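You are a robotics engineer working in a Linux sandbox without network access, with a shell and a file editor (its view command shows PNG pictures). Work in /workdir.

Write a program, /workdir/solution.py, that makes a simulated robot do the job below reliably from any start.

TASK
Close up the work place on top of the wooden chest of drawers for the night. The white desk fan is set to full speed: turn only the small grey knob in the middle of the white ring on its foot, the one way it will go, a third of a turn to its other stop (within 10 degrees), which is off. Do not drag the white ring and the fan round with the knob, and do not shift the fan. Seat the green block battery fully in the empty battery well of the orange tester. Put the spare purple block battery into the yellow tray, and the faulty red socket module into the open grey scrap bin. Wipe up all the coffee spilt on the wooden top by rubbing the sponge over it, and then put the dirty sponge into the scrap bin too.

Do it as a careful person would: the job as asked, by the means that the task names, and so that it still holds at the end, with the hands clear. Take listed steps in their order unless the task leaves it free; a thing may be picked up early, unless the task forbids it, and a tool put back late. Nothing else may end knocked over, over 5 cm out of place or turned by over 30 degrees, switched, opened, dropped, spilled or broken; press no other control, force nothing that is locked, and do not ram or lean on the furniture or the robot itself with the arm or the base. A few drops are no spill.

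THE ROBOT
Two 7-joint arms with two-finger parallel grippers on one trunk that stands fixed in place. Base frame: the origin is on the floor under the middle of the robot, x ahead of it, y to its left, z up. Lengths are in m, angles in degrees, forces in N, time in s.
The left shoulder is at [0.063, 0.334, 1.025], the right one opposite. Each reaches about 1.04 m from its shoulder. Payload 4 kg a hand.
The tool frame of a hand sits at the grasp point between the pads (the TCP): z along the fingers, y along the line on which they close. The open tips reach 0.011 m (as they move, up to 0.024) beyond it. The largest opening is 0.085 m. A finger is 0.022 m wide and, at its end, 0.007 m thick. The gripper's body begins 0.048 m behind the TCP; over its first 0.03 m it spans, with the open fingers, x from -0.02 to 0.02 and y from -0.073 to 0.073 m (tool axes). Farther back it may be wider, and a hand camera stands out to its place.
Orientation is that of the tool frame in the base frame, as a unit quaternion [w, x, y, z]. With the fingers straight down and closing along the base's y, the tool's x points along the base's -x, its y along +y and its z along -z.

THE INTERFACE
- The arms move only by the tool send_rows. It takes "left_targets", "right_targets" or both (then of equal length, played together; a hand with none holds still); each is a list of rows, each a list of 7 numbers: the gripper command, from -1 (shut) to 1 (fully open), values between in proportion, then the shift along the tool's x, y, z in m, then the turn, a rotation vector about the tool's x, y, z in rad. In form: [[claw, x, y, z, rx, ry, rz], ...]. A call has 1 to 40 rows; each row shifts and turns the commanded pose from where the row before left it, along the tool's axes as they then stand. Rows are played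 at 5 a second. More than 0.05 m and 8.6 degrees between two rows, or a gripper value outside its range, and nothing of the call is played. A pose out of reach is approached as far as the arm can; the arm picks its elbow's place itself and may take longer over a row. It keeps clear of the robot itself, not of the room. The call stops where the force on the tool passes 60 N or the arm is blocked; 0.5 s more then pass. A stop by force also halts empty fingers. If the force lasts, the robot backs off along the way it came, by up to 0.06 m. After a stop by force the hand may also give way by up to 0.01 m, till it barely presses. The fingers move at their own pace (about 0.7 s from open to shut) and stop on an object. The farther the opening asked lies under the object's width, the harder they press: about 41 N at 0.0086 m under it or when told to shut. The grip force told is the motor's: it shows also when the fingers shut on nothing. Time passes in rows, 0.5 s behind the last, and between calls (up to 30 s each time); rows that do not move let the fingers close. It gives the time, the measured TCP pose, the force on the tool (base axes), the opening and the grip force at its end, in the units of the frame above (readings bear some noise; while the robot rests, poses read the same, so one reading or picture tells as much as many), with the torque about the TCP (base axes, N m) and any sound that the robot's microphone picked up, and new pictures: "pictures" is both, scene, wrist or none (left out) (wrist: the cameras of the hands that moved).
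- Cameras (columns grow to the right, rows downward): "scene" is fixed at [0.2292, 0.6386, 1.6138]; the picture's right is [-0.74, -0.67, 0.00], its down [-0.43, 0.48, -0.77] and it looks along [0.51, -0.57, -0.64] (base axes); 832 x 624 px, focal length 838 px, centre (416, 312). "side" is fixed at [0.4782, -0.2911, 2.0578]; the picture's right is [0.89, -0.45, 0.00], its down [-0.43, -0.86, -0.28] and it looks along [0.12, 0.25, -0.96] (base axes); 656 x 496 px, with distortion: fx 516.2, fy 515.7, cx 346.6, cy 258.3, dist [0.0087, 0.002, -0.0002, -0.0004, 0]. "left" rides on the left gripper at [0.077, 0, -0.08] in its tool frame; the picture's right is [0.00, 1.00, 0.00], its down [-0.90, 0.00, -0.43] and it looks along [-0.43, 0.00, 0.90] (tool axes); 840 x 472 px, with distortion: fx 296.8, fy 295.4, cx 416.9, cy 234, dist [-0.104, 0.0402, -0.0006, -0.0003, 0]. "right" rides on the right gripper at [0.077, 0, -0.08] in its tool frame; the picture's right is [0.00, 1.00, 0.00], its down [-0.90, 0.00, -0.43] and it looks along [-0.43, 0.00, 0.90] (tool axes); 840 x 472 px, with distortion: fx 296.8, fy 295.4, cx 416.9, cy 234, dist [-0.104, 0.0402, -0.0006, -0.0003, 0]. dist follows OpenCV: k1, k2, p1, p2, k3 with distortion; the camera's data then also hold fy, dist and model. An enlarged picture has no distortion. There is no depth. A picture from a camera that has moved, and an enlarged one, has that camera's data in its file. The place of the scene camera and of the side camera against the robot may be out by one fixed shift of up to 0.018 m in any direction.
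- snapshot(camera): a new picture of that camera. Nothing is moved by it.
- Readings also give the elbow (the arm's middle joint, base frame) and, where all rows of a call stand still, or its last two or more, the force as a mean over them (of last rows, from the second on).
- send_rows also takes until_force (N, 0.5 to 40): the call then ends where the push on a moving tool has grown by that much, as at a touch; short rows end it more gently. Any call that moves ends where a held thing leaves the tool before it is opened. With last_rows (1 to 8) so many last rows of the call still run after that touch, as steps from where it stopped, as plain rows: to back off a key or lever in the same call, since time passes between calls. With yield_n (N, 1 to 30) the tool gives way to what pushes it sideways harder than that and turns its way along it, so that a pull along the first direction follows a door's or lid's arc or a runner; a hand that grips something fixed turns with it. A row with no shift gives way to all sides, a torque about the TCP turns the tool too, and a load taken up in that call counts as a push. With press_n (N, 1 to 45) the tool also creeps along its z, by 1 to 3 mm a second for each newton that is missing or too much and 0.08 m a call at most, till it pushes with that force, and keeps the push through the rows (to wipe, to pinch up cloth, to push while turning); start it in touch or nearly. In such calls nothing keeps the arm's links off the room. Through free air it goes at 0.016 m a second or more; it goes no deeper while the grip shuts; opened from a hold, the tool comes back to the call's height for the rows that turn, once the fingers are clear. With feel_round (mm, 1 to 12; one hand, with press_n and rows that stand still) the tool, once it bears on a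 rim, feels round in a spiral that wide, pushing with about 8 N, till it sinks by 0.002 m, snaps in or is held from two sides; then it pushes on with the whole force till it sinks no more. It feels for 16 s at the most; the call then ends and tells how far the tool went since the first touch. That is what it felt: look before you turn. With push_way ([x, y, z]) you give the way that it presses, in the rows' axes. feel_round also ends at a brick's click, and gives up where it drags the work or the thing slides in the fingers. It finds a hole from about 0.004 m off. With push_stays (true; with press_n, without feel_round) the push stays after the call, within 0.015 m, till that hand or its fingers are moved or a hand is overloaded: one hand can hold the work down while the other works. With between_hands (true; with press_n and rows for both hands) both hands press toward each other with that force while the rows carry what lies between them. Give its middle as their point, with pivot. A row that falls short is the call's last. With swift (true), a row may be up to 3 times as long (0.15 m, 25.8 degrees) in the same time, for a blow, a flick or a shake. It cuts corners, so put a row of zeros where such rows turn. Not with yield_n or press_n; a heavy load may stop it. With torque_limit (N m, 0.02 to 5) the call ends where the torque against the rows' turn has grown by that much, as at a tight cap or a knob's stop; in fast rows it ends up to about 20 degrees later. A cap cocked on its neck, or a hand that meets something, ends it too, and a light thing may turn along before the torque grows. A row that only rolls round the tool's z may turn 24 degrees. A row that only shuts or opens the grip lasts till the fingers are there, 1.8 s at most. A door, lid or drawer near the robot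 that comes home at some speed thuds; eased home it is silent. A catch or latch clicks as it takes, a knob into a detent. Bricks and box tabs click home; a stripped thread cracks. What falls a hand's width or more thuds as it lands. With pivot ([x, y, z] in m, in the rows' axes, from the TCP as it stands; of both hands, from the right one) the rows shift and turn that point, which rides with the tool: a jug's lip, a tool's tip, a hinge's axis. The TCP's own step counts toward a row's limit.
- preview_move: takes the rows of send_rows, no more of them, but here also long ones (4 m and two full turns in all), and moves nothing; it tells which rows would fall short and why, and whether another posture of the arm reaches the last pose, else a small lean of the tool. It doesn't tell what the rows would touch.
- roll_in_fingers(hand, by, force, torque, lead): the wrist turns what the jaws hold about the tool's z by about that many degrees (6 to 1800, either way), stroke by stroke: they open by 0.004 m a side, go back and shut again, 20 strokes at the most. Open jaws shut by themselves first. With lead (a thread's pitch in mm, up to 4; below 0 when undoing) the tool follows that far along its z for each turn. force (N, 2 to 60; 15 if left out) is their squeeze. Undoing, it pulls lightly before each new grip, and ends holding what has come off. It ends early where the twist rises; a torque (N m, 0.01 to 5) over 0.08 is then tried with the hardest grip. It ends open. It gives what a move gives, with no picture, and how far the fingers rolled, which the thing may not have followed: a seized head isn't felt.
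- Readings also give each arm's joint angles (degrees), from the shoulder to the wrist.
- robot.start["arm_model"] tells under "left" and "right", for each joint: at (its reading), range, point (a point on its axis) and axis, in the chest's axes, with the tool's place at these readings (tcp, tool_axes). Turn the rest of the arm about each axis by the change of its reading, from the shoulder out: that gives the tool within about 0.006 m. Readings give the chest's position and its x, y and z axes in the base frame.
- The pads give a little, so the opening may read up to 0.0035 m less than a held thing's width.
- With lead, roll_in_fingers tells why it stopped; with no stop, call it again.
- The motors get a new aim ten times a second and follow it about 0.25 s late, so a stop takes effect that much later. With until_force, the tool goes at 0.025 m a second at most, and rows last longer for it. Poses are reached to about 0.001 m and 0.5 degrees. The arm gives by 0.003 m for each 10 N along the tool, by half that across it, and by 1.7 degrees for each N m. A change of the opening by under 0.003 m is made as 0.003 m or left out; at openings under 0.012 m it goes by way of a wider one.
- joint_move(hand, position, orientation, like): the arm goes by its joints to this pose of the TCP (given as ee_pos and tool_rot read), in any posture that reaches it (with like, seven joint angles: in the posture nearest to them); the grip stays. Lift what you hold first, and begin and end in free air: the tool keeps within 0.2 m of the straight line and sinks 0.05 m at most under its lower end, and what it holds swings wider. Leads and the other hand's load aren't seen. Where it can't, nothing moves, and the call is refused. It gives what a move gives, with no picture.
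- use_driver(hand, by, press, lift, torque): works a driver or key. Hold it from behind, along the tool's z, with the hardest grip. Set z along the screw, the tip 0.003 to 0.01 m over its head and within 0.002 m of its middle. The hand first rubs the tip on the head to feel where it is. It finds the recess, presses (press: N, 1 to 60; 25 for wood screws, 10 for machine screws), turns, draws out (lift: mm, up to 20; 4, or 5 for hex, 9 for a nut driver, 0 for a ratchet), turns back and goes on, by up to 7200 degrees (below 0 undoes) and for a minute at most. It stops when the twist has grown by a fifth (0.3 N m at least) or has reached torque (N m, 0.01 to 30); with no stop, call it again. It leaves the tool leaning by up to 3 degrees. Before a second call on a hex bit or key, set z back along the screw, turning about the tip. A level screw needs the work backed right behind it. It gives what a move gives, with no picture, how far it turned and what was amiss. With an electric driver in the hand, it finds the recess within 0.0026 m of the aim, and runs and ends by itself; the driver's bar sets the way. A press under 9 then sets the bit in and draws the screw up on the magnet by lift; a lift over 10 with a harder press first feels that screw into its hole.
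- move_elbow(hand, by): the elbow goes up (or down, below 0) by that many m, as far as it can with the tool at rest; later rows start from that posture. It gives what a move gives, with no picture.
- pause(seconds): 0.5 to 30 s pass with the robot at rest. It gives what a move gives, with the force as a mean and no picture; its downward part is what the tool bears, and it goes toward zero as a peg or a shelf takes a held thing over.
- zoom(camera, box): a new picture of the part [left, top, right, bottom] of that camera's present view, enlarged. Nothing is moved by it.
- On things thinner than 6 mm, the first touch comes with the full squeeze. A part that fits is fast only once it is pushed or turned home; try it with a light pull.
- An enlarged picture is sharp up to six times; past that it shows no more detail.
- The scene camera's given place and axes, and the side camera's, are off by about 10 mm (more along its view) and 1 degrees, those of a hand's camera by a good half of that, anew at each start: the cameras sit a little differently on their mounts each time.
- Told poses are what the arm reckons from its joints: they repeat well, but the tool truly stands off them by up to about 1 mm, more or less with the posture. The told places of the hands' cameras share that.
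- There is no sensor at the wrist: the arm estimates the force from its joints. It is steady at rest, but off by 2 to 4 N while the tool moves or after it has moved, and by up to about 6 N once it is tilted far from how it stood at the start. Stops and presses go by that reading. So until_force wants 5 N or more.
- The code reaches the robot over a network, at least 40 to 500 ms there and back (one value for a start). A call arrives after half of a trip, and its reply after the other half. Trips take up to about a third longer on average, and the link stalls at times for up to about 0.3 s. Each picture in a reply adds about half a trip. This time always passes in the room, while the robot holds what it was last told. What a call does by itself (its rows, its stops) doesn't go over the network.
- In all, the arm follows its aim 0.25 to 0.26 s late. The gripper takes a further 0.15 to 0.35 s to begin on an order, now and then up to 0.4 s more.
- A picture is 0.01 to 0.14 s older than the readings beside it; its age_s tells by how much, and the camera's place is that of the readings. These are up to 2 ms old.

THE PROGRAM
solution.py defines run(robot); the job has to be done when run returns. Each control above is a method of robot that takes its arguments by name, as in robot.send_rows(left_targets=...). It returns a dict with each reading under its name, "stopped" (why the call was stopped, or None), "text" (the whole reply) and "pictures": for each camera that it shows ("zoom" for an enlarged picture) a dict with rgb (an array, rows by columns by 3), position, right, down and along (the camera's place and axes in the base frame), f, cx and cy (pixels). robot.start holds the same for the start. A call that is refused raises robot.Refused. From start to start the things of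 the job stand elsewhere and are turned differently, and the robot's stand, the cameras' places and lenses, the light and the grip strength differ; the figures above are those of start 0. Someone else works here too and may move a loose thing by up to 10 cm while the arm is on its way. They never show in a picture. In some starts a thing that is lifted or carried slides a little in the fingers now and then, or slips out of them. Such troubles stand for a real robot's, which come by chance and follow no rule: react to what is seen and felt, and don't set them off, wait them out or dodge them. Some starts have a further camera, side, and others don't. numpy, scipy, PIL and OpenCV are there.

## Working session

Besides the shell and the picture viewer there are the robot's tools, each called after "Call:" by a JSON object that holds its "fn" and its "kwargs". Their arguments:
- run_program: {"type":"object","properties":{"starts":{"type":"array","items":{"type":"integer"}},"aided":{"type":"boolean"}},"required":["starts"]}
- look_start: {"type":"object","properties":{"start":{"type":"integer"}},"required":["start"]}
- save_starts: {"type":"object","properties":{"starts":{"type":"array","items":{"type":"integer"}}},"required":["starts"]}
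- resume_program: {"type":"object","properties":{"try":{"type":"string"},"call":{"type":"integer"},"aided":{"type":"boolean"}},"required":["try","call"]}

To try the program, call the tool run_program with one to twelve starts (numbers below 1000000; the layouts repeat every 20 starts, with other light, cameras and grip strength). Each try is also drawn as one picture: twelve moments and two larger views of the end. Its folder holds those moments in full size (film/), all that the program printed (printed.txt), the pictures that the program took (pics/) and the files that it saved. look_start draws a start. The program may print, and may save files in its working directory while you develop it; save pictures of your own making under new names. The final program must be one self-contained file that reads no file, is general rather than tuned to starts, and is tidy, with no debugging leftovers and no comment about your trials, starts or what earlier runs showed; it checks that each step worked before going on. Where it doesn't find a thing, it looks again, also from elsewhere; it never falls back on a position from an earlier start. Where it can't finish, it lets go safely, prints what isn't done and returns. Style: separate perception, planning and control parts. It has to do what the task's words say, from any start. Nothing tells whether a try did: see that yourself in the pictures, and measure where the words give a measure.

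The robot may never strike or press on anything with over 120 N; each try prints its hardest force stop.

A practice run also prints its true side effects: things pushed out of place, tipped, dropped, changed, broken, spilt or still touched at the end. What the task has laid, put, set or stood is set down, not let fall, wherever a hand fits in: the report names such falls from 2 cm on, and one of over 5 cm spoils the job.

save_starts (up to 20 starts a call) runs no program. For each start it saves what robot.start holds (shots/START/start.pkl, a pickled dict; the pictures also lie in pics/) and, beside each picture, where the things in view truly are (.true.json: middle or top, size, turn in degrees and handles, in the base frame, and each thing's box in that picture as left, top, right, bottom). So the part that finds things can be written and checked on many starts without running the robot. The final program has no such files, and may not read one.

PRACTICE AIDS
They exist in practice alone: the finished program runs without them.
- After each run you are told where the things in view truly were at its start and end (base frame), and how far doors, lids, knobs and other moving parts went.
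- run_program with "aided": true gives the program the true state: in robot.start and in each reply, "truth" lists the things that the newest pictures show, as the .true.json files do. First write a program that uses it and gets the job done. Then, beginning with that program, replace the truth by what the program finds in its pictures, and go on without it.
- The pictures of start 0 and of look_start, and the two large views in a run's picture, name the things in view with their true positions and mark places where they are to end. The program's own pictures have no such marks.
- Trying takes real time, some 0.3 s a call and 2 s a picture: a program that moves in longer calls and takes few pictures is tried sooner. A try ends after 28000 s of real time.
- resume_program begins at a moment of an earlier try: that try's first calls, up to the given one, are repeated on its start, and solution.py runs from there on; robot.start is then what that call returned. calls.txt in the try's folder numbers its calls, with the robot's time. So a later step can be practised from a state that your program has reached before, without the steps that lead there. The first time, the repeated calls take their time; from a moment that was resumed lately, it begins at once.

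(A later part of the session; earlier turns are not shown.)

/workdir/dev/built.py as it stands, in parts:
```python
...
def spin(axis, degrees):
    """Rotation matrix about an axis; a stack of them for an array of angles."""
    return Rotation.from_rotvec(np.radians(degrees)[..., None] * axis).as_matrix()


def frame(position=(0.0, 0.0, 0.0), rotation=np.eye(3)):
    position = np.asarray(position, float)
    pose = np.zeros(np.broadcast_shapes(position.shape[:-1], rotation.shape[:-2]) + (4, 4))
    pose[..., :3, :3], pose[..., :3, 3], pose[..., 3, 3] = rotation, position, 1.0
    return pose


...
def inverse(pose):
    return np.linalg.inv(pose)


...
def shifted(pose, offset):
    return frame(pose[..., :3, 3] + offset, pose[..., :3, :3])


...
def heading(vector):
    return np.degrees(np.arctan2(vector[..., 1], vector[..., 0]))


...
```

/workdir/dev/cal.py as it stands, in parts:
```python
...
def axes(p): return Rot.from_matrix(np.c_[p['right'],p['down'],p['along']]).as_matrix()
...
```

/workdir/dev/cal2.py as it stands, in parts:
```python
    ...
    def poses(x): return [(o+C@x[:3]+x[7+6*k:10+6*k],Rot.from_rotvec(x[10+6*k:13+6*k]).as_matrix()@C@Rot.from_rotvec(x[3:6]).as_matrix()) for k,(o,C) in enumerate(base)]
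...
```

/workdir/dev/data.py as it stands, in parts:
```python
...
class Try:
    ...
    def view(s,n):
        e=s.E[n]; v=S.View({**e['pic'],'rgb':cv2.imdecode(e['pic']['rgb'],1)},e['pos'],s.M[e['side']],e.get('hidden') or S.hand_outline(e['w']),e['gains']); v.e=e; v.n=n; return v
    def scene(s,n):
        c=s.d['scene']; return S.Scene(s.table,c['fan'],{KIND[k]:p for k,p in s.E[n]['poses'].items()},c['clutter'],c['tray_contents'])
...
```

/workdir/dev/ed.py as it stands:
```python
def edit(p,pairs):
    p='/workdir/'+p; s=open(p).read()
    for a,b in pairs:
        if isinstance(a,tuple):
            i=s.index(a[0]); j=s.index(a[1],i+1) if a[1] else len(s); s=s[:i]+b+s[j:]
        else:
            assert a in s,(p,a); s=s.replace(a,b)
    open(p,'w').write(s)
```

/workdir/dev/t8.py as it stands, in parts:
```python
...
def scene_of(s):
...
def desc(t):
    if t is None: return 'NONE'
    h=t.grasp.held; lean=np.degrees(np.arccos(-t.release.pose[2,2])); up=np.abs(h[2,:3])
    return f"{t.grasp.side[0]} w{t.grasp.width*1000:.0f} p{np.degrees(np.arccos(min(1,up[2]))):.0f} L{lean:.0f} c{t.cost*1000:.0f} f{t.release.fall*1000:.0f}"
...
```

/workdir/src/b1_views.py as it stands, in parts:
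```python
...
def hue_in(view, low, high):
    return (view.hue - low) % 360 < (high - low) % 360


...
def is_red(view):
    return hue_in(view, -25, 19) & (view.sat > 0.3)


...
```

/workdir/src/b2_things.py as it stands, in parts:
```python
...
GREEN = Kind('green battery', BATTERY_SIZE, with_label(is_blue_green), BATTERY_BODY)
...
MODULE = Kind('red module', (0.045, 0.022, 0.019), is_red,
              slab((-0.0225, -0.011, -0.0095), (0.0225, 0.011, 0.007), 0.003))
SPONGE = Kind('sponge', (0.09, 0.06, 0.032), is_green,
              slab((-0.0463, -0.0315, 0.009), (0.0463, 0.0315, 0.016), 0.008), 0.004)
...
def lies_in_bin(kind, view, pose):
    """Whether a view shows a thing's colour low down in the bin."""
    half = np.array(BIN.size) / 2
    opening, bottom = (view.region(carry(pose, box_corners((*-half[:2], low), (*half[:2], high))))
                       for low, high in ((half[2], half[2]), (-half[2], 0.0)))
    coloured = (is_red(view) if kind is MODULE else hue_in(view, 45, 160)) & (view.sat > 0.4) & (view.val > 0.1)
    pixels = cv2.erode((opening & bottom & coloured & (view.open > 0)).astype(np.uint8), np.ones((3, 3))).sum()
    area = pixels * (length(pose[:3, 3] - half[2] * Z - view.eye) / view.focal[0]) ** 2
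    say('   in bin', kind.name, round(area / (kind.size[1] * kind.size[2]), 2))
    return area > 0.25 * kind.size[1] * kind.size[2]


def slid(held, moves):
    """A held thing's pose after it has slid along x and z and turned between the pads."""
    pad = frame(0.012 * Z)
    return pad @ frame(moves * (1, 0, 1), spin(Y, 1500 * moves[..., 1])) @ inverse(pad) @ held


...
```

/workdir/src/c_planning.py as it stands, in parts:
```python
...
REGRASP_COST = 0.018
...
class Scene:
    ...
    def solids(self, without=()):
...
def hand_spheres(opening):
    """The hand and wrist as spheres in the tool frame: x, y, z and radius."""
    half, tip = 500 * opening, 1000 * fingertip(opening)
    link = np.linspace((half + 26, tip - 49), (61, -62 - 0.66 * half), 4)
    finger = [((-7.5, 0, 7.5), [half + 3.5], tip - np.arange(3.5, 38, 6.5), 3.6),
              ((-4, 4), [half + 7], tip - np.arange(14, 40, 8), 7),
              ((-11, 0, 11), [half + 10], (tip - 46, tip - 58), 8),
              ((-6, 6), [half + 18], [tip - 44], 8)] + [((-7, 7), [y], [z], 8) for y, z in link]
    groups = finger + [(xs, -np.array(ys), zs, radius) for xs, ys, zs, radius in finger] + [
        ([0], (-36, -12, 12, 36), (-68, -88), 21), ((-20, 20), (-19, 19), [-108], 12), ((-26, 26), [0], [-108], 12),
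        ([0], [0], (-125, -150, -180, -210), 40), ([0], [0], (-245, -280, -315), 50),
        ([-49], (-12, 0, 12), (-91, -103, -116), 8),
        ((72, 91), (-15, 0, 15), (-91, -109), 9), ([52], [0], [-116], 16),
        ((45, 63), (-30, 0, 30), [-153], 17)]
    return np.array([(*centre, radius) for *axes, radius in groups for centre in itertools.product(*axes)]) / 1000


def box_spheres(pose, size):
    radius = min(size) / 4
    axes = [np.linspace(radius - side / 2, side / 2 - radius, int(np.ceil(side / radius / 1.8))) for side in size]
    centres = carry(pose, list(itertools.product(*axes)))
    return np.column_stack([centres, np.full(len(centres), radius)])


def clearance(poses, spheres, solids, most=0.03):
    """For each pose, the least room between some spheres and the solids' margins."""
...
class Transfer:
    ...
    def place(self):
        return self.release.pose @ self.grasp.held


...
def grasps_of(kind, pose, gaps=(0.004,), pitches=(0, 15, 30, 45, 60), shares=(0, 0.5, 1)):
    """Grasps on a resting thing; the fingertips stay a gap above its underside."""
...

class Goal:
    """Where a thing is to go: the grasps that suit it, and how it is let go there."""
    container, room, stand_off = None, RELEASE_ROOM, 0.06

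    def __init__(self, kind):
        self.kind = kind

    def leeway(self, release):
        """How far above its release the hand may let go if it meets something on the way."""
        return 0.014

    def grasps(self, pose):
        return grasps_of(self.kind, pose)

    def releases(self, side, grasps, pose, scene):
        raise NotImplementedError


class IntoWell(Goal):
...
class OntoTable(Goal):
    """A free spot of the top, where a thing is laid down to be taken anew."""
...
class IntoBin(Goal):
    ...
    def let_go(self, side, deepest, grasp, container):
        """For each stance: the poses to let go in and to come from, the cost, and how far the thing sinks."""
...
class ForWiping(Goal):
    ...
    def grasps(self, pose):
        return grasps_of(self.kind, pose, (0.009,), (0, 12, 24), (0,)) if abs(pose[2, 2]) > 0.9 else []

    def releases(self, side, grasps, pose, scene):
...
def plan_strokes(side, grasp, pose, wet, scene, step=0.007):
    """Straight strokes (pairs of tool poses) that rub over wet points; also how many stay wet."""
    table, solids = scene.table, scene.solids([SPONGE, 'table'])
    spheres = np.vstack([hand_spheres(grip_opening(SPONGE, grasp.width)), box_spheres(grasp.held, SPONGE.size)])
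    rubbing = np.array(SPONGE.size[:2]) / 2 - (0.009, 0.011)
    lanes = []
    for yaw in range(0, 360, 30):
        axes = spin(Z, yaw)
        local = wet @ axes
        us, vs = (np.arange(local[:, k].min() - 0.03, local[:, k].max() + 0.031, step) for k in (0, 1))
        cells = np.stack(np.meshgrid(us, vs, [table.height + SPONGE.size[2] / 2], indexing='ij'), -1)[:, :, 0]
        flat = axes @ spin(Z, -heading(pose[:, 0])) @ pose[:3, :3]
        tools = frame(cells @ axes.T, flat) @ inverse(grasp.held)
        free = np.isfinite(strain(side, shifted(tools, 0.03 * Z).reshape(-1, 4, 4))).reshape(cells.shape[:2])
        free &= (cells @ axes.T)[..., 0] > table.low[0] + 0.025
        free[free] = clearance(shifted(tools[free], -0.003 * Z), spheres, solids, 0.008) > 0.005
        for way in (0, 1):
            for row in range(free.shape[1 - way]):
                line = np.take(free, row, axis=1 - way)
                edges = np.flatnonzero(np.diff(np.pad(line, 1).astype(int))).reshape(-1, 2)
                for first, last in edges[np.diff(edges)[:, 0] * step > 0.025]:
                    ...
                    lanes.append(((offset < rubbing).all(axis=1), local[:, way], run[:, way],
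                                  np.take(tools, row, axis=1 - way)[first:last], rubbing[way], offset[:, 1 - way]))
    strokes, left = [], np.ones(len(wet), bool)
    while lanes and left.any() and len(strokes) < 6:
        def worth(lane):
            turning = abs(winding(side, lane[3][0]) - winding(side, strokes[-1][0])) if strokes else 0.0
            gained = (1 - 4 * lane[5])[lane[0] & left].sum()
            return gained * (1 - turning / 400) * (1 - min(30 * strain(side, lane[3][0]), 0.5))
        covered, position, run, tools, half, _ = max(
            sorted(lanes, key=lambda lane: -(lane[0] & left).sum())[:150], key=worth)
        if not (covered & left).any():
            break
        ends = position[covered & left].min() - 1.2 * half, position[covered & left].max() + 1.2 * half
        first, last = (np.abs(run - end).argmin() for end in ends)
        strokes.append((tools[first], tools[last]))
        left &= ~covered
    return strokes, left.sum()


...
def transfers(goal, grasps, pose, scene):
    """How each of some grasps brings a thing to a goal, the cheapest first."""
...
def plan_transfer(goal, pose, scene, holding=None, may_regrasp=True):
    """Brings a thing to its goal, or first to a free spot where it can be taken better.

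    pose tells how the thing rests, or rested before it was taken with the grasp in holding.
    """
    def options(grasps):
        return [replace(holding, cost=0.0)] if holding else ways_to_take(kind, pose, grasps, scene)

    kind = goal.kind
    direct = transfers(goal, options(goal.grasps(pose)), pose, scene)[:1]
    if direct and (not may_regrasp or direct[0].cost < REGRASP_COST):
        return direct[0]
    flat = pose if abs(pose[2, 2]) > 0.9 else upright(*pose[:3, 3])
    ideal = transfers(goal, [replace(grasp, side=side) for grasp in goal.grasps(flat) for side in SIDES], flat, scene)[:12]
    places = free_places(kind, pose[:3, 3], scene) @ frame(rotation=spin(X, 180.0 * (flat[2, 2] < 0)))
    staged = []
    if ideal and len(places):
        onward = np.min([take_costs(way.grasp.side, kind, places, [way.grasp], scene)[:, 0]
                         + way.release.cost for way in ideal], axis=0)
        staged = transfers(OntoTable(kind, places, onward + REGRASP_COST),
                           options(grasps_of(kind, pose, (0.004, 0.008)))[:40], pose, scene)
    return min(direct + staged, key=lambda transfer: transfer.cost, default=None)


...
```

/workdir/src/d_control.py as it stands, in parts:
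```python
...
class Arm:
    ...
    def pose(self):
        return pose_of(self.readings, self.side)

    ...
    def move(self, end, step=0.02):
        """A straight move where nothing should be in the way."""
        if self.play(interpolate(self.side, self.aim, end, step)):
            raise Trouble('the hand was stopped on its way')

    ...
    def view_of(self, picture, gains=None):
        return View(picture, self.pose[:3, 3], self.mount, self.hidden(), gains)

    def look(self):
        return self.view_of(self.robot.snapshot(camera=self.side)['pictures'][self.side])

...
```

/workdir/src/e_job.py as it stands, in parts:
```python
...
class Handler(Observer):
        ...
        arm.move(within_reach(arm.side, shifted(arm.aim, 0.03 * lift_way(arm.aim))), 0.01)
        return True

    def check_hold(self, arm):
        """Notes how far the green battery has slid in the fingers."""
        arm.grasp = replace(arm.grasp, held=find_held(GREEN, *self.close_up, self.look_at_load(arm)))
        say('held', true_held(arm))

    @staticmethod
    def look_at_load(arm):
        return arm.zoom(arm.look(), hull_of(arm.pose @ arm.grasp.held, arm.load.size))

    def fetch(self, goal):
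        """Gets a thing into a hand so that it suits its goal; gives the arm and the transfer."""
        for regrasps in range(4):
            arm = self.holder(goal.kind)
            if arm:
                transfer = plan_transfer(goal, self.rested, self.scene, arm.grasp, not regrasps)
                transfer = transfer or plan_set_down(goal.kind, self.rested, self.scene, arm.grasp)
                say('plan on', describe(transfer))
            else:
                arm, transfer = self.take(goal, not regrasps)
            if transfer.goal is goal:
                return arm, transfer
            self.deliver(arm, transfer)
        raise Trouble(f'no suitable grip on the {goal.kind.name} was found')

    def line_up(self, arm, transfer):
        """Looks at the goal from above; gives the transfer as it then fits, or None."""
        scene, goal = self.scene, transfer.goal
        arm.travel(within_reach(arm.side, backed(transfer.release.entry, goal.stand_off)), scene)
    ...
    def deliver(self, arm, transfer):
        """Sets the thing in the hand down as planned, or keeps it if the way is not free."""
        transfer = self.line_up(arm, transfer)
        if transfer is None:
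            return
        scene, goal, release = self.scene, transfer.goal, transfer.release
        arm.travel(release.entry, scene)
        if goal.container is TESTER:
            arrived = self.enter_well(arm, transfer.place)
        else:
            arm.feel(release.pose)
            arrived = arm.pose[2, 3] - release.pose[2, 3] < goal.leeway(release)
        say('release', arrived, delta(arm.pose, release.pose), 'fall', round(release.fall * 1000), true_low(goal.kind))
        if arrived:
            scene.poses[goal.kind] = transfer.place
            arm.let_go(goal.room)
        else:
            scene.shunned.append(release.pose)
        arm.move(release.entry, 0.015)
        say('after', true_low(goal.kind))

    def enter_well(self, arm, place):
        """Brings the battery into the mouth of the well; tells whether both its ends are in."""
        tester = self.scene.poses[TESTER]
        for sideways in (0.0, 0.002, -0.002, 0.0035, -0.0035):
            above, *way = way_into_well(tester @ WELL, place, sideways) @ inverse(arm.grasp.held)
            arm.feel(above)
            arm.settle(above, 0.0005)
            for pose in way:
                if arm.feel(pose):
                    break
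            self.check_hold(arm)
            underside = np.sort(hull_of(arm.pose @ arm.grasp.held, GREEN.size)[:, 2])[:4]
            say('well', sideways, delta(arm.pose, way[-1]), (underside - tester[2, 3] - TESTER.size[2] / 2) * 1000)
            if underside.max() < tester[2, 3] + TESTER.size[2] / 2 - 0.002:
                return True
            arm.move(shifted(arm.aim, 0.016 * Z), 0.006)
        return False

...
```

View /workdir/view/m.png

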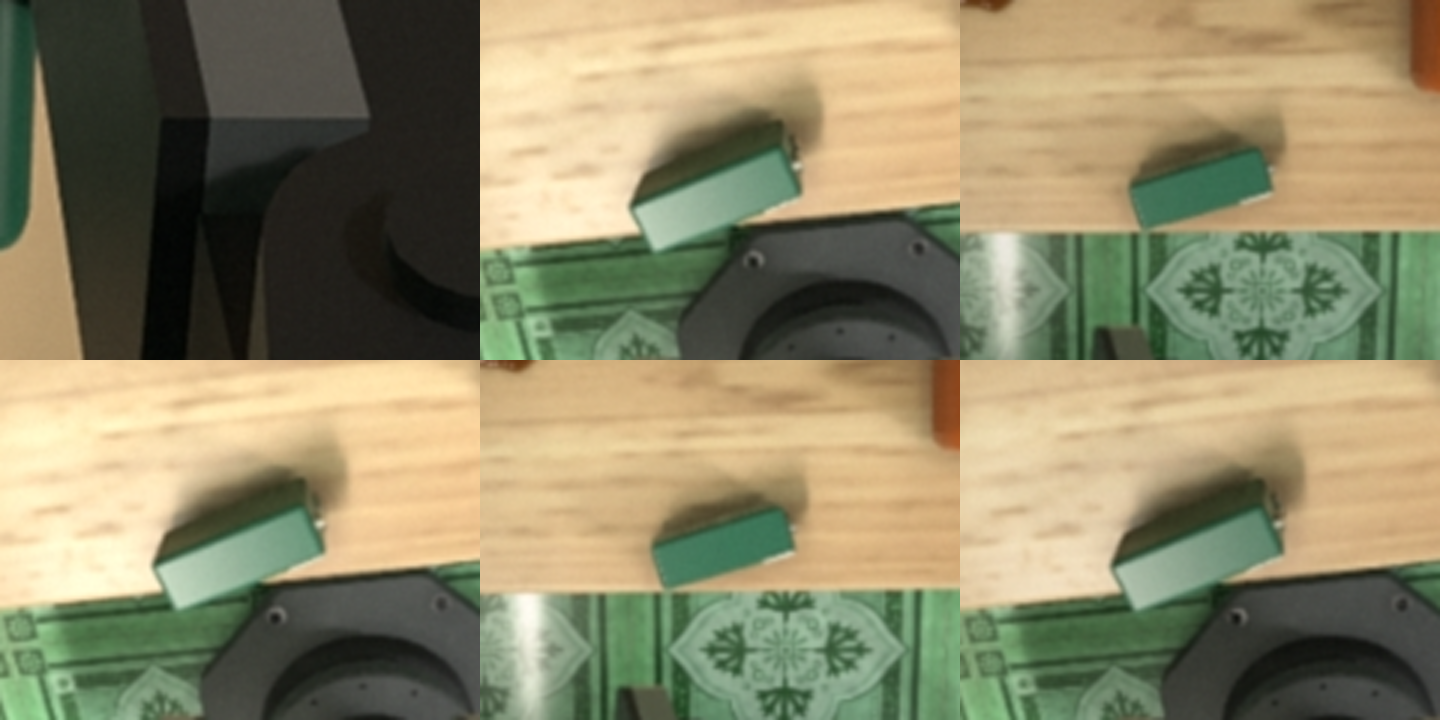

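```bash
cd /workdir; sed -n 235,372p src/b2_things.py
```

```text
    if len(stats) < 2:
        raise Trouble('the wooden top was not found')
    top = labels == 1 + stats[1:, cv2.CC_STAT_AREA].argmax()
    front = np.argmax(top.sum(1) > 0.7 * top.sum(1).max())
    rows, columns = (np.flatnonzero(line > 0.1 * line.max()) for line in (top.sum(1), top.sum(0)))
    return Table(height, grid[front, columns[0], :2], grid[rows[-1], columns[-1], :2])


def refine(kind, sights, poses, margins=(0.01, 0.008, 0.005)):
    """Fits a thing from the best of some guesses to (view, mask, known) triples.

    Gives its pose and the misfit.
    """
    hull = np.vstack([carry(pose, kind.outline) for pose in poses])
    best = poses[0], np.inf
    for margin in margins:
        shapes = [silhouette(view, mask, hull, margin, known) for view, mask, known in sights]
        shapes = [shape for shape in shapes if shape]
        if not shapes:
            return best[0], np.inf
        best = min((fit(kind.outline, shapes, sliding(pose)) for pose in poses), key=lambda result: result[1])
        poses, hull = [best[0]], carry(best[0], kind.outline)
    return best


def resting(kind, spot, level, rotation):
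    """The pose of a thing that lies on a level with its coloured part over a spot."""
    rise = np.abs(rotation[2]) @ kind.size / 2
    middle = rotation @ kind.outline.mean(axis=0)
    return frame((spot[0] - middle[0], spot[1] - middle[1], level + rise), rotation)


def closest(views, point, count):
    """The views that show a point largest."""
    showing = [view for view in views if view.shows(point[None])[0]]
    return sorted(showing, key=lambda view: length(view.eye - point) / view.focal[0])[:count]


def marked_end(pose, views, mask, patch):
    """Turns a pose half round if a mark lies at its other end."""
    def share(candidate):
        points = carry(candidate, patch)[:, None]
        return votes(views, [mask(view) for view in views], points).mean()
    return max(pose, turned(pose, 180.0), key=share)


def sharpen(kind, pose, views):
    """Sets a thing on its edges where that matters."""
    views = closest(views, pose[:3, 3], 3) or views
    if kind is TESTER:
        return snap(views, np.vstack([WELL_RIM, PANEL_RIM]), sliding(pose), (0.003, 0.003, 0.002))[0]
    if kind.size is BATTERY_SIZE and pose[2, 2] > 0.9:
        return snap(views, BATTERY_EDGES, sliding(pose), (0.003, 0.003, 0.004))[0]
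    return pose


def tell_ends(kind, pose, views):
    """Turns a thing half round if its two ends have been mixed up."""
    near = closest(views, pose[:3, 3], 3) or views
    if kind is TESTER:
        return marked_end(pose, near, is_black, box_corners((-0.05, -0.035, 0.0175), (0.05, -0.03, 0.0175)))
    if kind.size is BATTERY_SIZE and pose[2, 2] > 0.9:
        body = pose @ frame((0.00125, 0, 0))
        band = slab((-0.02, -0.009, 0.0085), (-0.014, 0.009, 0.0085), 0.002)
        return marked_end(body, near, lambda view: view.val * (1 - view.sat), band) @ frame((-0.00125, 0, 0))
    return pose


def levels_under(spot, table, others):
    """The heights at which a small thing may rest at a spot."""
    floors = {TRAY: [TRAY_FLOOR], BIN: [BIN_FLOOR], TESTER: [WELL_FLOOR, TESTER.size[2]]}
    levels = [level for kind in floors if kind in others and within(others[kind], kind.size, spot[None], 0.01)[0]
              for level in floors[kind]]
    return table.height + np.array([0.0] + levels)


def in_front(view, spot, others):
    """The hulls of those things that may hide a spot from a view."""
    hulls = [hull_of(pose, kind.size) for kind, pose in others.items() if not within(pose, kind.size, spot[None])[0]]
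    away = (spot - view.eye)[:2]
    return [hull for hull in hulls if ((hull - spot)[:, :2] @ away).min() < 0]


def sights_of(kind, views, table, others):
    """Each view with its mask of a thing's colour and the part in which that mask counts."""
    alike = {GREEN: SPONGE, OVERTURNED_SPONGE: TRAY}.get(kind)
    if alike in others:
        views = [view.without([hull_of(others[alike], alike.size)]) for view in views]
    known = [table.seen_in(view) | (kind is BIN) for view in views]
    return [(view, kind.colour(view) & where, where) for view, where in zip(views, known)]


def unblocked(sights, spot, others):
    return [(view.without(in_front(view, spot, others)), mask, known) for view, mask, known in sights]


def hollowness(kind, pose, sights):
    """The share of a thing's outline in which the views do not show its colour."""
    shown = [mask[view.region(carry(pose, kind.outline)) & (view.open > 0)] for view, mask, _ in sights]
    return 1 - np.concatenate(shown + [[False]]).mean()


def locate(kind, views, table, others, tumbled=False):
    """Finds a thing on the top; others holds the poses of the other things."""
    sights = sights_of(kind, views, table, others)
    grid = table.grid(kind.size[2] / 2 + kind.outline[:, 2].mean(), 0.003)
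    span = np.sqrt(kind.size[0] * kind.size[1])
    score = votes([sight[0] for sight in sights], [sight[1] for sight in sights], grid)
    spots = peaks(cv2.GaussianBlur(score, (0, 0), span / 4 / 0.003), grid, 0.25, span)
    faces = [spin(X, 180.0 * (kind is OVERTURNED_SPONGE))]
    if tumbled and kind is not SPONGE:
        faces += [spin(X, 90.0), spin(Y, 90.0)]
    results = []
    for spot in spots:
        clear = unblocked(sights, spot, others)
        for face, level in itertools.product(faces, levels_under(spot, table, others if kind in LOOSE else {})):
            guesses = [resting(kind, spot, level, spin(Z, yaw) @ face) for yaw in (0, 45, 90, 135)]
            pose, misfit = refine(kind, clear, guesses)
            misfit += 0.01 * hollowness(kind, pose, clear) if kind is BIN else 0.0004 * (face is not faces[0])
            results.append((pose, misfit))
    pose, misfit = min(results, key=lambda result: result[1], default=(None, np.inf))
    if misfit < kind.tolerance:
        return sharpen(kind, tell_ends(kind, pose, views), views)
    return locate(OVERTURNED_SPONGE, views, table, others, True) if tumbled and kind is SPONGE else None


def relocate(kind, views, table, others, pose):
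    """The pose of a thing that still lies about as expected, or else None."""
    kind = OVERTURNED_SPONGE if kind is SPONGE and pose[2, 2] < 0.9 else kind
    sights = unblocked(sights_of(kind, views, table, others), pose[:3, 3], others)
    found, misfit = refine(kind, sights, [pose], (0.008, 0.005))
    say('   relocate', kind.name, round(misfit * 1000, 1), delta(found, pose))
    if misfit > kind.tolerance or differ(found, pose, 0.012, 15.0):
        return None
    return pose if kind is BIN else sharpen(kind, tell_ends(kind, found, views) if kind is GREEN else found, views)


def lies_in_bin(kind, view, pose):
```

```bash
cd /workdir/dev; cat t8.py; grep -n "def spin" -A8 ../src/a_geometry.py; grep -n "def shifted" -A6 ../src/a_geometry.py; grep -n "class View" -A75 ../src/b1_views.py | sed -n 1,95p; grep -n "^def is_" -A3 ../src/b1_views.py | grep -A3 "is_green\|is_foam"
```

```text
from data import *
import json
def scene_of(s):
    T={}
    for f in sorted(glob.glob(f'/workdir/shots/{s}/pics/*.true.json')):
        for t in json.load(open(f))['things']: T[(t['name'],tuple(t.get('centre',t.get('top'))))]=t
    g=lambda n:[t for t in T.values() if t['name'].endswith(n)]
    K=np.array(g('dial')[0]['centre']); o=np.array([K[0]-.697,K[1]+.413,0]); sc=S.Scene(S.Table(.84,np.array([.54,-.6])+o[:2],np.array([.995,.6])+o[:2]),S.upright(K[0],K[1],.84,-15))
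    P=lambda t:S.upright(*t['centre'],t['yaw'])
    st=pickle.load(open(f'/workdir/shots/{s}/start.pkl','rb'))
    b=g('block battery'); c=np.array(g('sponge')[0]['corners']); e=max(c[1]-c[0],c[2]-c[1],key=S.length)
    sc.poses={S.TESTER:S.upright(*(o+[.65,-.09,.8575]),180),S.TRAY:P(g('tray')[0]),S.BIN:S.shifted(P(g('bin')[0]),.0005*S.Z),S.MODULE:S.shifted(P(g('module')[0]),.0005*S.Z),S.GREEN:S.shifted(P(b[0]),.0005*S.Z),S.PURPLE:S.shifted(P(b[1]),.0005*S.Z),S.SPONGE:S.upright(*g('sponge')[0]['centre'],S.heading(e))}
    sc.clutter=[(S.upright(*(o+[.67,.47,.851])),(.234,.174,.022))]; sc.tray_contents=[(S.upright(*(o+[.834,-.069,.845]),20),(.028,.01,.006))]
    gr=S.level_grid(.84,.002).reshape(-1,3); sc.coffee=gr[S.length(gr-(o+[.68,.13,.84]))<.048]
    return sc
def desc(t):
    if t is None: return 'NONE'
    h=t.grasp.held; lean=np.degrees(np.arccos(-t.release.pose[2,2])); up=np.abs(h[2,:3])
    return f"{t.grasp.side[0]} w{t.grasp.width*1000:.0f} p{np.degrees(np.arccos(min(1,up[2]))):.0f} L{lean:.0f} c{t.cost*1000:.0f} f{t.release.fall*1000:.0f}"
if __name__=='__main__':
  for s in map(int,sys.argv[1:]):
    sc=scene_of(s); o=[]
    for goal in (S.IntoWell(S.GREEN),S.IntoTray(S.PURPLE),S.IntoBin(S.MODULE),S.ForWiping(S.SPONGE),S.IntoBin(S.SPONGE)):
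        t0=time.time(); t=S.plan_transfer(goal,sc.poses[goal.kind],sc); x=''
        if t and t.goal is not goal:
            sc.poses[goal.kind]=t.release.pose@t.grasp.held; x='*'+t.grasp.side[0]+' '; t=S.plan_transfer(goal,sc.poses[goal.kind],sc,None,False)
        o.append(x+desc(t)+f' {time.time()-t0:.0f}s')
        if not isinstance(goal,S.ForWiping): del sc.poses[goal.kind]
    print(s,' | '.join(o),flush=True)
33:def spin(axis, degrees):
34-    """Rotation matrix about an axis; a stack of them for an array of angles."""
35-    return Rotation.from_rotvec(np.radians(degrees)[..., None] * axis).as_matrix()
36-
37-
38-def frame(position=(0.0, 0.0, 0.0), rotation=np.eye(3)):
39-    position = np.asarray(position, float)
40-    pose = np.zeros(np.broadcast_shapes(position.shape[:-1], rotation.shape[:-2]) + (4, 4))
41-    pose[..., :3, :3], pose[..., :3, 3], pose[..., 3, 3] = rotation, position, 1.0
58:def shifted(pose, offset):
59-    return frame(pose[..., :3, 3] + offset, pose[..., :3, :3])
60-
61-
62-def turned(pose, yaw):
63-    """A pose turned on the spot about the vertical."""
64-    return frame(pose[..., :3, 3], spin(Z, yaw) @ pose[..., :3, :3])
31:class View:
32-    """A picture of a hand camera, with its geometry and its colours balanced on the wood."""
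33-
34-    def __init__(self, picture, position, mount, hidden, gains=None):
35-        """hidden lists convex bodies, in the tool frame, that stand in the camera's way."""
36-        self.rgb, self.mount = np.ascontiguousarray(picture['rgb']), mount
37-        self.tool = frame(position, camera_axes(picture) @ mount.told[:3, :3].T)
38-        self.focal = np.array([picture['f'], picture.get('fy', picture['f'])])
39-        self.centre = np.array([picture['cx'], picture['cy']])
40-        self.dist = np.array(picture.get('dist', np.zeros(5)), float)
41-        self.open = self._unhidden(hidden)
42-        self.gains = self._balance() if gains is None else gains
43-        self.colour = cv2.GaussianBlur(self.rgb.astype(np.float32), (0, 0), 0.6) * self.gains
44-        self.hue, self.sat, self.val = cv2.split(cv2.cvtColor(self.colour / 255, cv2.COLOR_RGB2HSV))
45-
46-    @property
47-    def camera(self):
48-        return self.tool @ self.mount.pose
49-
50-    @property
51-    def eye(self):
52-        return self.camera[:3, 3]
53-
54-    def flat(self, points):
55-        """Points on the camera's unit image plane."""
56-        local = carry(inverse(self.camera), points)
57-        return local[..., :2] / np.maximum(local[..., 2:], 1e-3)
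58-
59-    def pixels(self, points):
60-        flat = np.clip(self.flat(points), -30, 30)
61-        x, y = flat[..., 0], flat[..., 1]
62-        k1, k2, p1, p2, k3 = self.dist
63-        r2 = np.minimum(x * x + y * y, 4.0)
64-        scale = 1 + r2 * (k1 + r2 * (k2 + r2 * k3))
65-        bent = np.stack([x * scale + 2 * p1 * x * y + p2 * (r2 + 2 * x * x),
66-                         y * scale + 2 * p2 * x * y + p1 * (r2 + 2 * y * y)], -1)
67-        return bent * self.focal + self.centre
68-
69-    def unbend(self, pixels):
70-        """Pixels on the camera's unit image plane."""
71-        bent = ((np.asarray(pixels, float) - self.centre) / self.focal).reshape(-1, 1, 2)
72-        return cv2.undistortPointsIter(bent, np.eye(3), self.dist, None, None, (3, 20, 1e-7))[:, 0]
73-
74-    def onto(self, pixels, height):
75-        """Where the rays through pixels meet a level plane."""
76-        return meet_level(self.camera, self.unbend(pixels), height)
77-
78-    def sample(self, image, points):
79-        at = self.pixels(points).astype(np.float32)
80-        rows = at.reshape(-1, at.shape[-2], 2)
81-        values = cv2.remap(image, rows[..., 0], rows[..., 1], cv2.INTER_LINEAR)
82-        return values.reshape(at.shape[:-1] + image.shape[2:])
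83-
84-    def shows(self, points):
85-        return self.sample(self.open, points) == 255
86-
87-    def region(self, points, margin=0.0):
88-        """The pixels that the hull of some points covers, widened by a margin."""
89-        mask = np.zeros(self.open.shape, np.uint8)
90-        depths = carry(inverse(self.camera), points)[:, 2]
91-        if (depths > 0.02).sum() > 2:
92-            hull = cv2.convexHull(self.flat(points[depths > 0.02]).astype(np.float32))[:, 0]
93-            rim = np.linspace(hull, np.roll(hull, 1, axis=0), 5).reshape(-1, 1, 2)
94-            rim = (rim + margin / max(depths.mean(), 0.05) * circle(1.0, 0.0, 12)[:, :2]).reshape(-1, 2)
95-            outline = self.pixels(carry(self.camera, np.column_stack([rim, np.ones(len(rim))])))
96-            cv2.fillConvexPoly(mask, cv2.convexHull(np.clip(outline, -9000, 9000).astype(np.int32)), 1)
97-        return mask > 0
98-
99-    def without(self, hulls, margin=0.003):
100-        """The same view with some convex bodies blanked out."""
101-        view = copy.copy(self)
102-        view.open = self.open.copy()
103-        for points in hulls:
104-            view.open[self.region(points, margin)] = 0
105-        return view
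106-
262:def is_green(view):
263-    return hue_in(view, 70, 185) & (view.sat > 0.22)
264-
265-
266:def is_foam(view):
267-    return hue_in(view, 42, 75) & (view.sat > 0.55) | is_green(view)
268-
269-
270:def is_blue_green(view):
```

```bash
cd /workdir/dev; python3 - <<'E'
from ed import edit
edit('../src/b1_views.py',[('''def is_blue_green(view):''','''def is_sponge(view):
    """Either face of the sponge, also in the shade of the bin."""
    return hue_in(view, 45, 160) & (view.sat > 0.4) & (view.val > 0.1)


def is_blue_green(view):''')])
edit('../src/b2_things.py',[('''    coloured = (is_red(view) if kind is MODULE else hue_in(view, 45, 160)) & (view.sat > 0.4) & (view.val > 0.1)
''','''    coloured = is_red(view) & (view.sat > 0.4) & (view.val > 0.1) if kind is MODULE else is_sponge(view)
'''),('''def slid(held, moves):''','''def sponge_stirred(before, after):
    """Whether the sponge lies differently in two views from one place."""
    changed = (is_sponge(before) ^ is_sponge(after)) & (before.open > 0) & (after.open > 0)
    say('   stirred', cv2.erode(changed.astype(np.uint8), np.ones((5, 5))).sum())
    return cv2.erode(changed.astype(np.uint8), np.ones((5, 5))).sum() > 250


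def slid(held, moves):''')])
edit('../src/c_planning.py',[
('''        ([0], (-36, -12, 12, 36), (-68, -88), 21), ((-20, 20), (-19, 19), [-108], 12), ((-26, 26), [0], [-108], 12),
''','''        ([0], (-36, -12, 12, 36), (-68, -88), 21), ((-22, 22), (-14, 0, 14), [-86], 10),
        ((-20, 20), (-19, 19), (-96, -108), 12), ((-26, 26), [0], (-96, -108), 12),
'''),
('''class Goal:
''','''def toppling(kind, places, pose):
    """Poses on an edge, between a pose and some flat places, from which a thing falls onto these."""
    tilted = places @ frame(rotation=Rotation.from_rotvec(np.radians(40) * np.cross(pose[2, :3], places[:, 2, :3])).as_matrix())
    return shifted(tilted, (np.abs(tilted[:, 2:3, :3]) @ kind.size - kind.size[2]) / 2 * Z)


def settled(kind, pose):
    """The pose in which a thing comes to rest that is let go on an edge."""
    upward = pose[:3, :3] @ np.round(pose[2, :3] / np.abs(pose[2, :3]).max() * 0.5001)
    rotation = Rotation.align_vectors([Z], [upward])[0].as_matrix() @ pose[:3, :3]
    return frame(pose[:3, 3] + (np.abs(rotation[2]) - np.abs(pose[2, :3])) @ kind.size / 2 * Z, rotation)


class Goal:
'''),
('''        return grasps_of(self.kind, pose, (0.009,), (0, 12, 24), (0,)) if abs(pose[2, 2]) > 0.9 else []
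''','''        return grasps_of(self.kind, pose, (0.009,), (0, 12, 24), (0,)) if abs(pose[2, 0]) < 0.1 else []
'''),
('''    rubbing = np.array(SPONGE.size[:2]) / 2 - (0.009, 0.011)
''','''    stance = spin(Z, -heading(pose[:, 0])) @ pose[:3, :3]
    half = np.abs(stance) @ SPONGE.size / 2
    rubbing = half[:2] * (0.8, 0.63)
'''),
('''[table.height + SPONGE.size[2] / 2], indexing''','''[table.height + half[2]], indexing'''),
('''        flat = axes @ spin(Z, -heading(pose[:, 0])) @ pose[:3, :3]
        tools = frame(cells @ axes.T, flat) @''','''        tools = frame(cells @ axes.T, axes @ stance) @'''),
('''        covered, position, run, tools, half, _ = max(''','''        covered, position, run, tools, span, _ = max('''),
('''position[covered & left].min() - 1.2 * half, position[covered & left].max() + 1.2 * half''','''position[covered & left].min() - 1.2 * span, position[covered & left].max() + 1.2 * span'''),
('''        staged = transfers(OntoTable(kind, places, onward + REGRASP_COST),
                           options(grasps_of(kind, pose, (0.004, 0.008)))[:40], pose, scene)
''','''        grasps = grasps_of(kind, pose, (0.004, 0.008))
        if flat is not pose:
            places = np.vstack([toppling(kind, places @ frame(rotation=spin(X, roll)), pose) for roll in (0.0, 180.0)])
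            grasps = [grasp for grasp in grasps if (places @ inverse(grasp.held))[:, 2, 2].min() < -0.75]
            onward = np.tile(onward, 2)
        staged = transfers(OntoTable(kind, places, onward + REGRASP_COST), options(grasps)[:40], pose, scene)
'''),
])
edit('../src/d_control.py',[('''    def look(self):
        return self.view_of(self.robot.snapshot(camera=self.side)['pictures'][self.side])''','''    def look(self, gains=None):
        return self.view_of(self.robot.snapshot(camera=self.side)['pictures'][self.side], gains)''')])
edit('../src/e_job.py',[('''            scene.poses[goal.kind] = transfer.place
            arm.let_go(goal.room)
''','''            scene.poses[goal.kind] = settled(goal.kind, transfer.place)
            if goal.kind is SPONGE:
                self.part_from_sponge(arm, release, goal.room)
            else:
                arm.let_go(goal.room)
'''),
('''    def enter_well(self''','''    @staticmethod
    def part_from_sponge(arm, release, room):
        """Opens in two stages; foam that clings to a finger follows it, and is raised till it comes off."""
        way = release.entry[:3, 3] - arm.pose[:3, 3]
        rise = np.clip(0.045 - release.fall - (arm.pose - release.pose)[2, 3], 0.01, 0.022)
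        perch = shifted(arm.pose, rise / way[2] * way)
        for _ in range(20):
            arm.let_go(0.002)
            before = arm.look()
            arm.let_go(room)
            if not sponge_stirred(before, arm.look(before.gains)):
                return
            arm.move(perch)

    def enter_well(self''')])
E
cat > t30.py <<'E'
from t8 import *
rng=np.random.default_rng(int(sys.argv[1]))
for s in map(int,sys.argv[2:]):
    sc=scene_of(s); o=[]
    for _ in range(4):
        while True:
            p=S.frame((rng.uniform(.58,.8)+sc.table.low[0]-.54,rng.uniform(-.25,.25),.853),S.spin(S.Z,rng.uniform(0,360))@S.spin(S.X,90.))
            if S.clearance(p[None],S.box_spheres(S.frame(),S.GREEN.size),sc.solids([S.GREEN,'table']))[0]>0.002: break
        sc.poses[S.GREEN]=p; goal=S.IntoWell(S.GREEN); t0=time.time(); t=S.plan_transfer(goal,p,sc); x=desc(t)
        if t:
            q=sc.poses[S.GREEN]=S.settled(S.GREEN,t.place); x+=f' z{q[2,3]:.4f} u{q[2,2]:.0f} > '+desc(S.plan_transfer(goal,q,sc,None,False))[:14]
        o.append(x if t else f'NONE {p[:2,3].round(2)} {S.heading(p[:,0]):.0f}')
    print(s,' | '.join(o),flush=True)
E
ls ../shots | tr '\n' ' '; (python3 t30.py 1 0 1 2 3 4 > /tmp/a.txt 2>&1 &); python3 t30.py 2 5 6 7 8 9; sleep 15; cat /tmp/a.txt
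```

```text
0 1 10 11 12 13 14 15 16 17 18 19 2 3 4 5 6 7 8 9 5 NONE [ 0.62 -0.22] 99 | NONE [0.68 0.08] 152 | NONE [0.72 0.23] -114 | NONE [ 0.67 -0.16] 125
6 NONE [0.74 0.2 ] -81 | NONE [0.7  0.21] 170 | NONE [0.67 0.19] -115 | NONE [0.82 0.07] 146
7 NONE [0.69 0.05] -50 | NONE [0.68 0.2 ] -139 | NONE [ 0.76 -0.  ] -111 | NONE [ 0.6  -0.23] -107
8 NONE [0.68 0.2 ] -59 | NONE [0.66 0.24] -147 | NONE [ 0.75 -0.05] 71 | NONE [ 0.6  -0.24] -60
9 NONE [0.75 0.04] -138 | NONE [0.69 0.23] 82 | NONE [0.73 0.03] 15 | NONE [0.65 0.21] -78
0 NONE [0.69 0.23] 52 | NONE [ 0.76 -0.05] -162 | NONE [0.59 0.13] -166 | NONE [0.65 0.14] 109
1 NONE [ 0.64 -0.01] -7 | NONE [0.79 0.11] -165 | NONE [0.59 0.01] 165 | NONE [0.59 0.07] -53
2 NONE [0.74 0.01] -89 | NONE [0.66 0.16] -114 | NONE [ 0.8  -0.15] -71 | NONE [ 0.67 -0.21] -52
3 NONE [0.77 0.19] 170 | NONE [ 0.64 -0.25] -128 | NONE [0.74 0.17] 101 | NONE [0.63 0.07] -70
4 NONE [ 0.79 -0.17] 174 | NONE [0.59 0.09] -29 | NONE [0.63 0.13] 76 | NONE [ 0.76 -0.22] -63Traceback (most recent call last):
  File "<stdin>", line 2, in <module>
  File "/workdir/dev/ed.py", line 2, in edit
    p='/workdir/'+p; s=open(p).read()
                       ~~~~^^^
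FileNotFoundError: [Errno 2] No such file or directory: '/workdir/../src/b1_views.py'
```

```bash
cd /workdir/dev; python3 - <<'E'
from ed import edit
edit('src/b1_views.py',[('''def is_blue_green(view):''','''def is_sponge(view):
    """Either face of the sponge, also in the shade of the bin."""
    return hue_in(view, 45, 160) & (view.sat > 0.4) & (view.val > 0.1)


def is_blue_green(view):''')])
edit('src/b2_things.py',[('''    coloured = (is_red(view) if kind is MODULE else hue_in(view, 45, 160)) & (view.sat > 0.4) & (view.val > 0.1)
''','''    coloured = is_red(view) & (view.sat > 0.4) & (view.val > 0.1) if kind is MODULE else is_sponge(view)
'''),('''def slid(held, moves):''','''def sponge_stirred(before, after):
    """Whether the sponge lies differently in two views from one place."""
    changed = (is_sponge(before) ^ is_sponge(after)) & (before.open > 0) & (after.open > 0)
    say('   stirred', cv2.erode(changed.astype(np.uint8), np.ones((5, 5))).sum())
    return cv2.erode(changed.astype(np.uint8), np.ones((5, 5))).sum() > 250


def slid(held, moves):''')])
edit('src/c_planning.py',[
('''        ([0], (-36, -12, 12, 36), (-68, -88), 21), ((-20, 20), (-19, 19), [-108], 12), ((-26, 26), [0], [-108], 12),
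''','''        ([0], (-36, -12, 12, 36), (-68, -88), 21), ((-22, 22), (-14, 0, 14), [-86], 10),
        ((-20, 20), (-19, 19), (-96, -108), 12), ((-26, 26), [0], (-96, -108), 12),
'''),
('''class Goal:
''','''def toppling(kind, places, pose):
    """Poses on an edge, between a pose and some flat places, from which a thing falls onto these."""
    tilted = places @ frame(rotation=spin(np.cross(pose[2, :3], places[:, 2, :3]), 40.0))
    return shifted(tilted, (np.abs(tilted[:, 2:3, :3]) @ kind.size - kind.size[2]) / 2 * Z)


def settled(kind, pose):
    """The pose in which a thing comes to rest that is let go on an edge."""
    axis = np.abs(pose[2, :3]).argmax()
    rotation = Rotation.align_vectors([Z], [np.sign(pose[2, axis]) * pose[:3, axis]])[0].as_matrix() @ pose[:3, :3]
    return frame(pose[:3, 3] + (kind.size[axis] - np.abs(pose[2, :3]) @ kind.size) / 2 * Z, rotation)


class Goal:
'''),
('''        return grasps_of(self.kind, pose, (0.009,), (0, 12, 24), (0,)) if abs(pose[2, 2]) > 0.9 else []
''','''        return grasps_of(self.kind, pose, (0.009,), (0, 12, 24), (0,)) if abs(pose[2, 0]) < 0.1 else []
'''),
('''    rubbing = np.array(SPONGE.size[:2]) / 2 - (0.009, 0.011)
''','''    stance = spin(Z, -heading(pose[:, 0])) @ pose[:3, :3]
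    half = np.abs(stance) @ SPONGE.size / 2
    rubbing = half[:2] * (0.8, 0.63)
'''),
('''[table.height + SPONGE.size[2] / 2], indexing''','''[table.height + half[2]], indexing'''),
('''        flat = axes @ spin(Z, -heading(pose[:, 0])) @ pose[:3, :3]
        tools = frame(cells @ axes.T, flat) @''','''        tools = frame(cells @ axes.T, axes @ stance) @'''),
('''        covered, position, run, tools, half, _ = max(''','''        covered, position, run, tools, span, _ = max('''),
('''position[covered & left].min() - 1.2 * half, position[covered & left].max() + 1.2 * half''','''position[covered & left].min() - 1.2 * span, position[covered & left].max() + 1.2 * span'''),
('''        staged = transfers(OntoTable(kind, places, onward + REGRASP_COST),
                           options(grasps_of(kind, pose, (0.004, 0.008)))[:40], pose, scene)
''','''        grasps = grasps_of(kind, pose, (0.004, 0.008))
        if flat is not pose:
            places = toppling(kind, np.vstack([places, places @ frame(rotation=spin(X, 180.0))]), pose)
            onward = np.tile(onward, 2)
            grasps = [grasp for grasp in grasps if (places @ inverse(grasp.held))[:, 2, 2].min() < -0.75]
        staged = transfers(OntoTable(kind, places, onward + REGRASP_COST), options(grasps)[:40], pose, scene)
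'''),
])
edit('src/d_control.py',[('''    def look(self):
        return self.view_of(self.robot.snapshot(camera=self.side)['pictures'][self.side])''','''    def look(self, gains=None):
        return self.view_of(self.robot.snapshot(camera=self.side)['pictures'][self.side], gains)''')])
edit('src/e_job.py',[('''            scene.poses[goal.kind] = transfer.place
            arm.let_go(goal.room)
''','''            scene.poses[goal.kind] = settled(goal.kind, transfer.place)
            if goal.kind is SPONGE:
                self.part_from_sponge(arm, release, goal.room)
            else:
                arm.let_go(goal.room)
'''),
('''    def enter_well(self''','''    @staticmethod
    def part_from_sponge(arm, release, room):
        """Opens in two stages; foam that clings to a finger follows it, and is raised till it comes off."""
        way = release.entry[:3, 3] - arm.pose[:3, 3]
        rise = np.clip(0.045 - release.fall - (arm.pose - release.pose)[2, 3], 0.01, 0.022)
        perch = shifted(arm.pose, rise / way[2] * way)
        for _ in range(20):
            arm.let_go(0.002)
            before = arm.look()
            arm.let_go(room)
            if not sponge_stirred(before, arm.look(before.gains)):
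                return
            arm.move(perch)

    def enter_well(self''')])
E
python3 -c "import data"; (python3 t30.py 1 0 1 2 3 4 > /tmp/a.txt 2>&1 &); sleep 2; python3 t30.py 2 5 6 7 8 9; sleep 15; cat /tmp/a.txt
```

```text
5 r w48 p75 L35 c31 f0 z0.8485 u-1 > r w26 p7 L7 c4 | r w48 p75 L35 c56 f0 z0.8485 u-1 > r w26 p7 L7 c4 | l w48 p60 L20 c32 f0 z0.8485 u1 > r w26 p7 L7 c4 | r w48 p75 L35 c31 f0 z0.8485 u-1 > r w26 p7 L7 c4
6 l w48 p75 L35 c31 f0 z0.8485 u1 > r w26 p7 L7 c4 | l w48 p75 L35 c31 f0 z0.8485 u-1 > r w26 p7 L7 c4 | l w48 p75 L35 c31 f0 z0.8485 u1 > r w26 p14 L14  | r w48 p45 L5 c34 f0 z0.8485 u-1 > r w26 p14 L14 
7 r w48 p75 L35 c31 f0 z0.8485 u1 > r w26 p0 L0 c4 | l w48 p75 L35 c31 f0 z0.8485 u1 > r w26 p0 L0 c4 | l w48 p75 L35 c31 f0 z0.8485 u1 > r w26 p0 L0 c4 | r w48 p75 L35 c31 f0 z0.8485 u1 > r w26 p0 L0 c4
8 l w48 p75 L35 c31 f0 z0.8485 u1 > r w26 p0 L0 c4 | l w48 p75 L35 c31 f0 z0.8485 u1 > r w26 p0 Lnan  | r w48 p75 L35 c34 f0 z0.8485 u-1 > r w26 p0 L0 c4 | r w48 p75 L35 c31 f0 z0.8485 u1 > r w26 p0 L0 c4
9 l w48 p45 L5 c46 f0 z0.8485 u1 > l w26 p14 L14  | l w48 p75 L35 c32 f0 z0.8485 u-1 > r w26 p7 L7 c4 | l w48 p60 L20 c45 f0 z0.8485 u-1 > r w26 p14 L14  | l w48 p30 L10 c69 f0 z0.8485 u1 > r w26 p14 L14 
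/workdir/dev/t8.py:18: RuntimeWarning: invalid value encountered in arccos
  h=t.grasp.held; lean=np.degrees(np.arccos(-t.release.pose[2,2])); up=np.abs(h[2,:3])
0 l w48 p75 L35 c31 f0 z0.8485 u-1 > r w26 p0 L0 c4 | NONE [ 0.76 -0.05] -162 | r w48 p75 L35 c31 f0 z0.8485 u-1 > r w26 p0 Lnan  | r w48 p75 L35 c31 f0 z0.8485 u-1 > r w26 p0 L0 c4
1 l w48 p75 L35 c35 f0 z0.8485 u-1 > r w26 p0 L0 c4 | NONE [0.79 0.11] -165 | r w48 p75 L35 c31 f0 z0.8485 u-1 > r w26 p0 L0 c4 | r w48 p75 L35 c31 f0 z0.8485 u1 > r w26 p0 L0 c4
2 r w48 p75 L35 c40 f0 z0.8485 u1 > r w26 p7 L7 c4 | l w48 p75 L35 c31 f0 z0.8485 u1 > r w26 p7 L7 c4 | r w48 p75 L35 c31 f0 z0.8485 u1 > r w26 p7 L7 c4 | r w48 p75 L35 c31 f0 z0.8485 u1 > r w26 p7 L7 c4
3 r w48 p30 L10 c37 f0 z0.8485 u-1 > r w26 p0 L0 c4 | r w48 p75 L35 c31 f0 z0.8485 u1 > r w26 p0 Lnan  | l w48 p75 L35 c31 f0 z0.8485 u-1 > r w26 p0 L0 c4 | r w48 p75 L35 c31 f0 z0.8485 u1 > r w26 p0 Lnan 
4 l w48 p45 L5 c60 f0 z0.8485 u1 > r w26 p0 L0 c4 | r w48 p75 L35 c31 f0 z0.8485 u1 > r w26 p0 Lnan  | l w48 p75 L35 c31 f0 z0.8485 u-1 > r w26 p0 L0 c4 | r w48 p45 L5 c39 f0 z0.8485 u1 > r w26 p0 L0 c4/workdir/dev/t8.py:18: RuntimeWarning: invalid value encountered in arccos
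  h=t.grasp.held; lean=np.degrees(np.arccos(-t.release.pose[2,2])); up=np.abs(h[2,:3])
```

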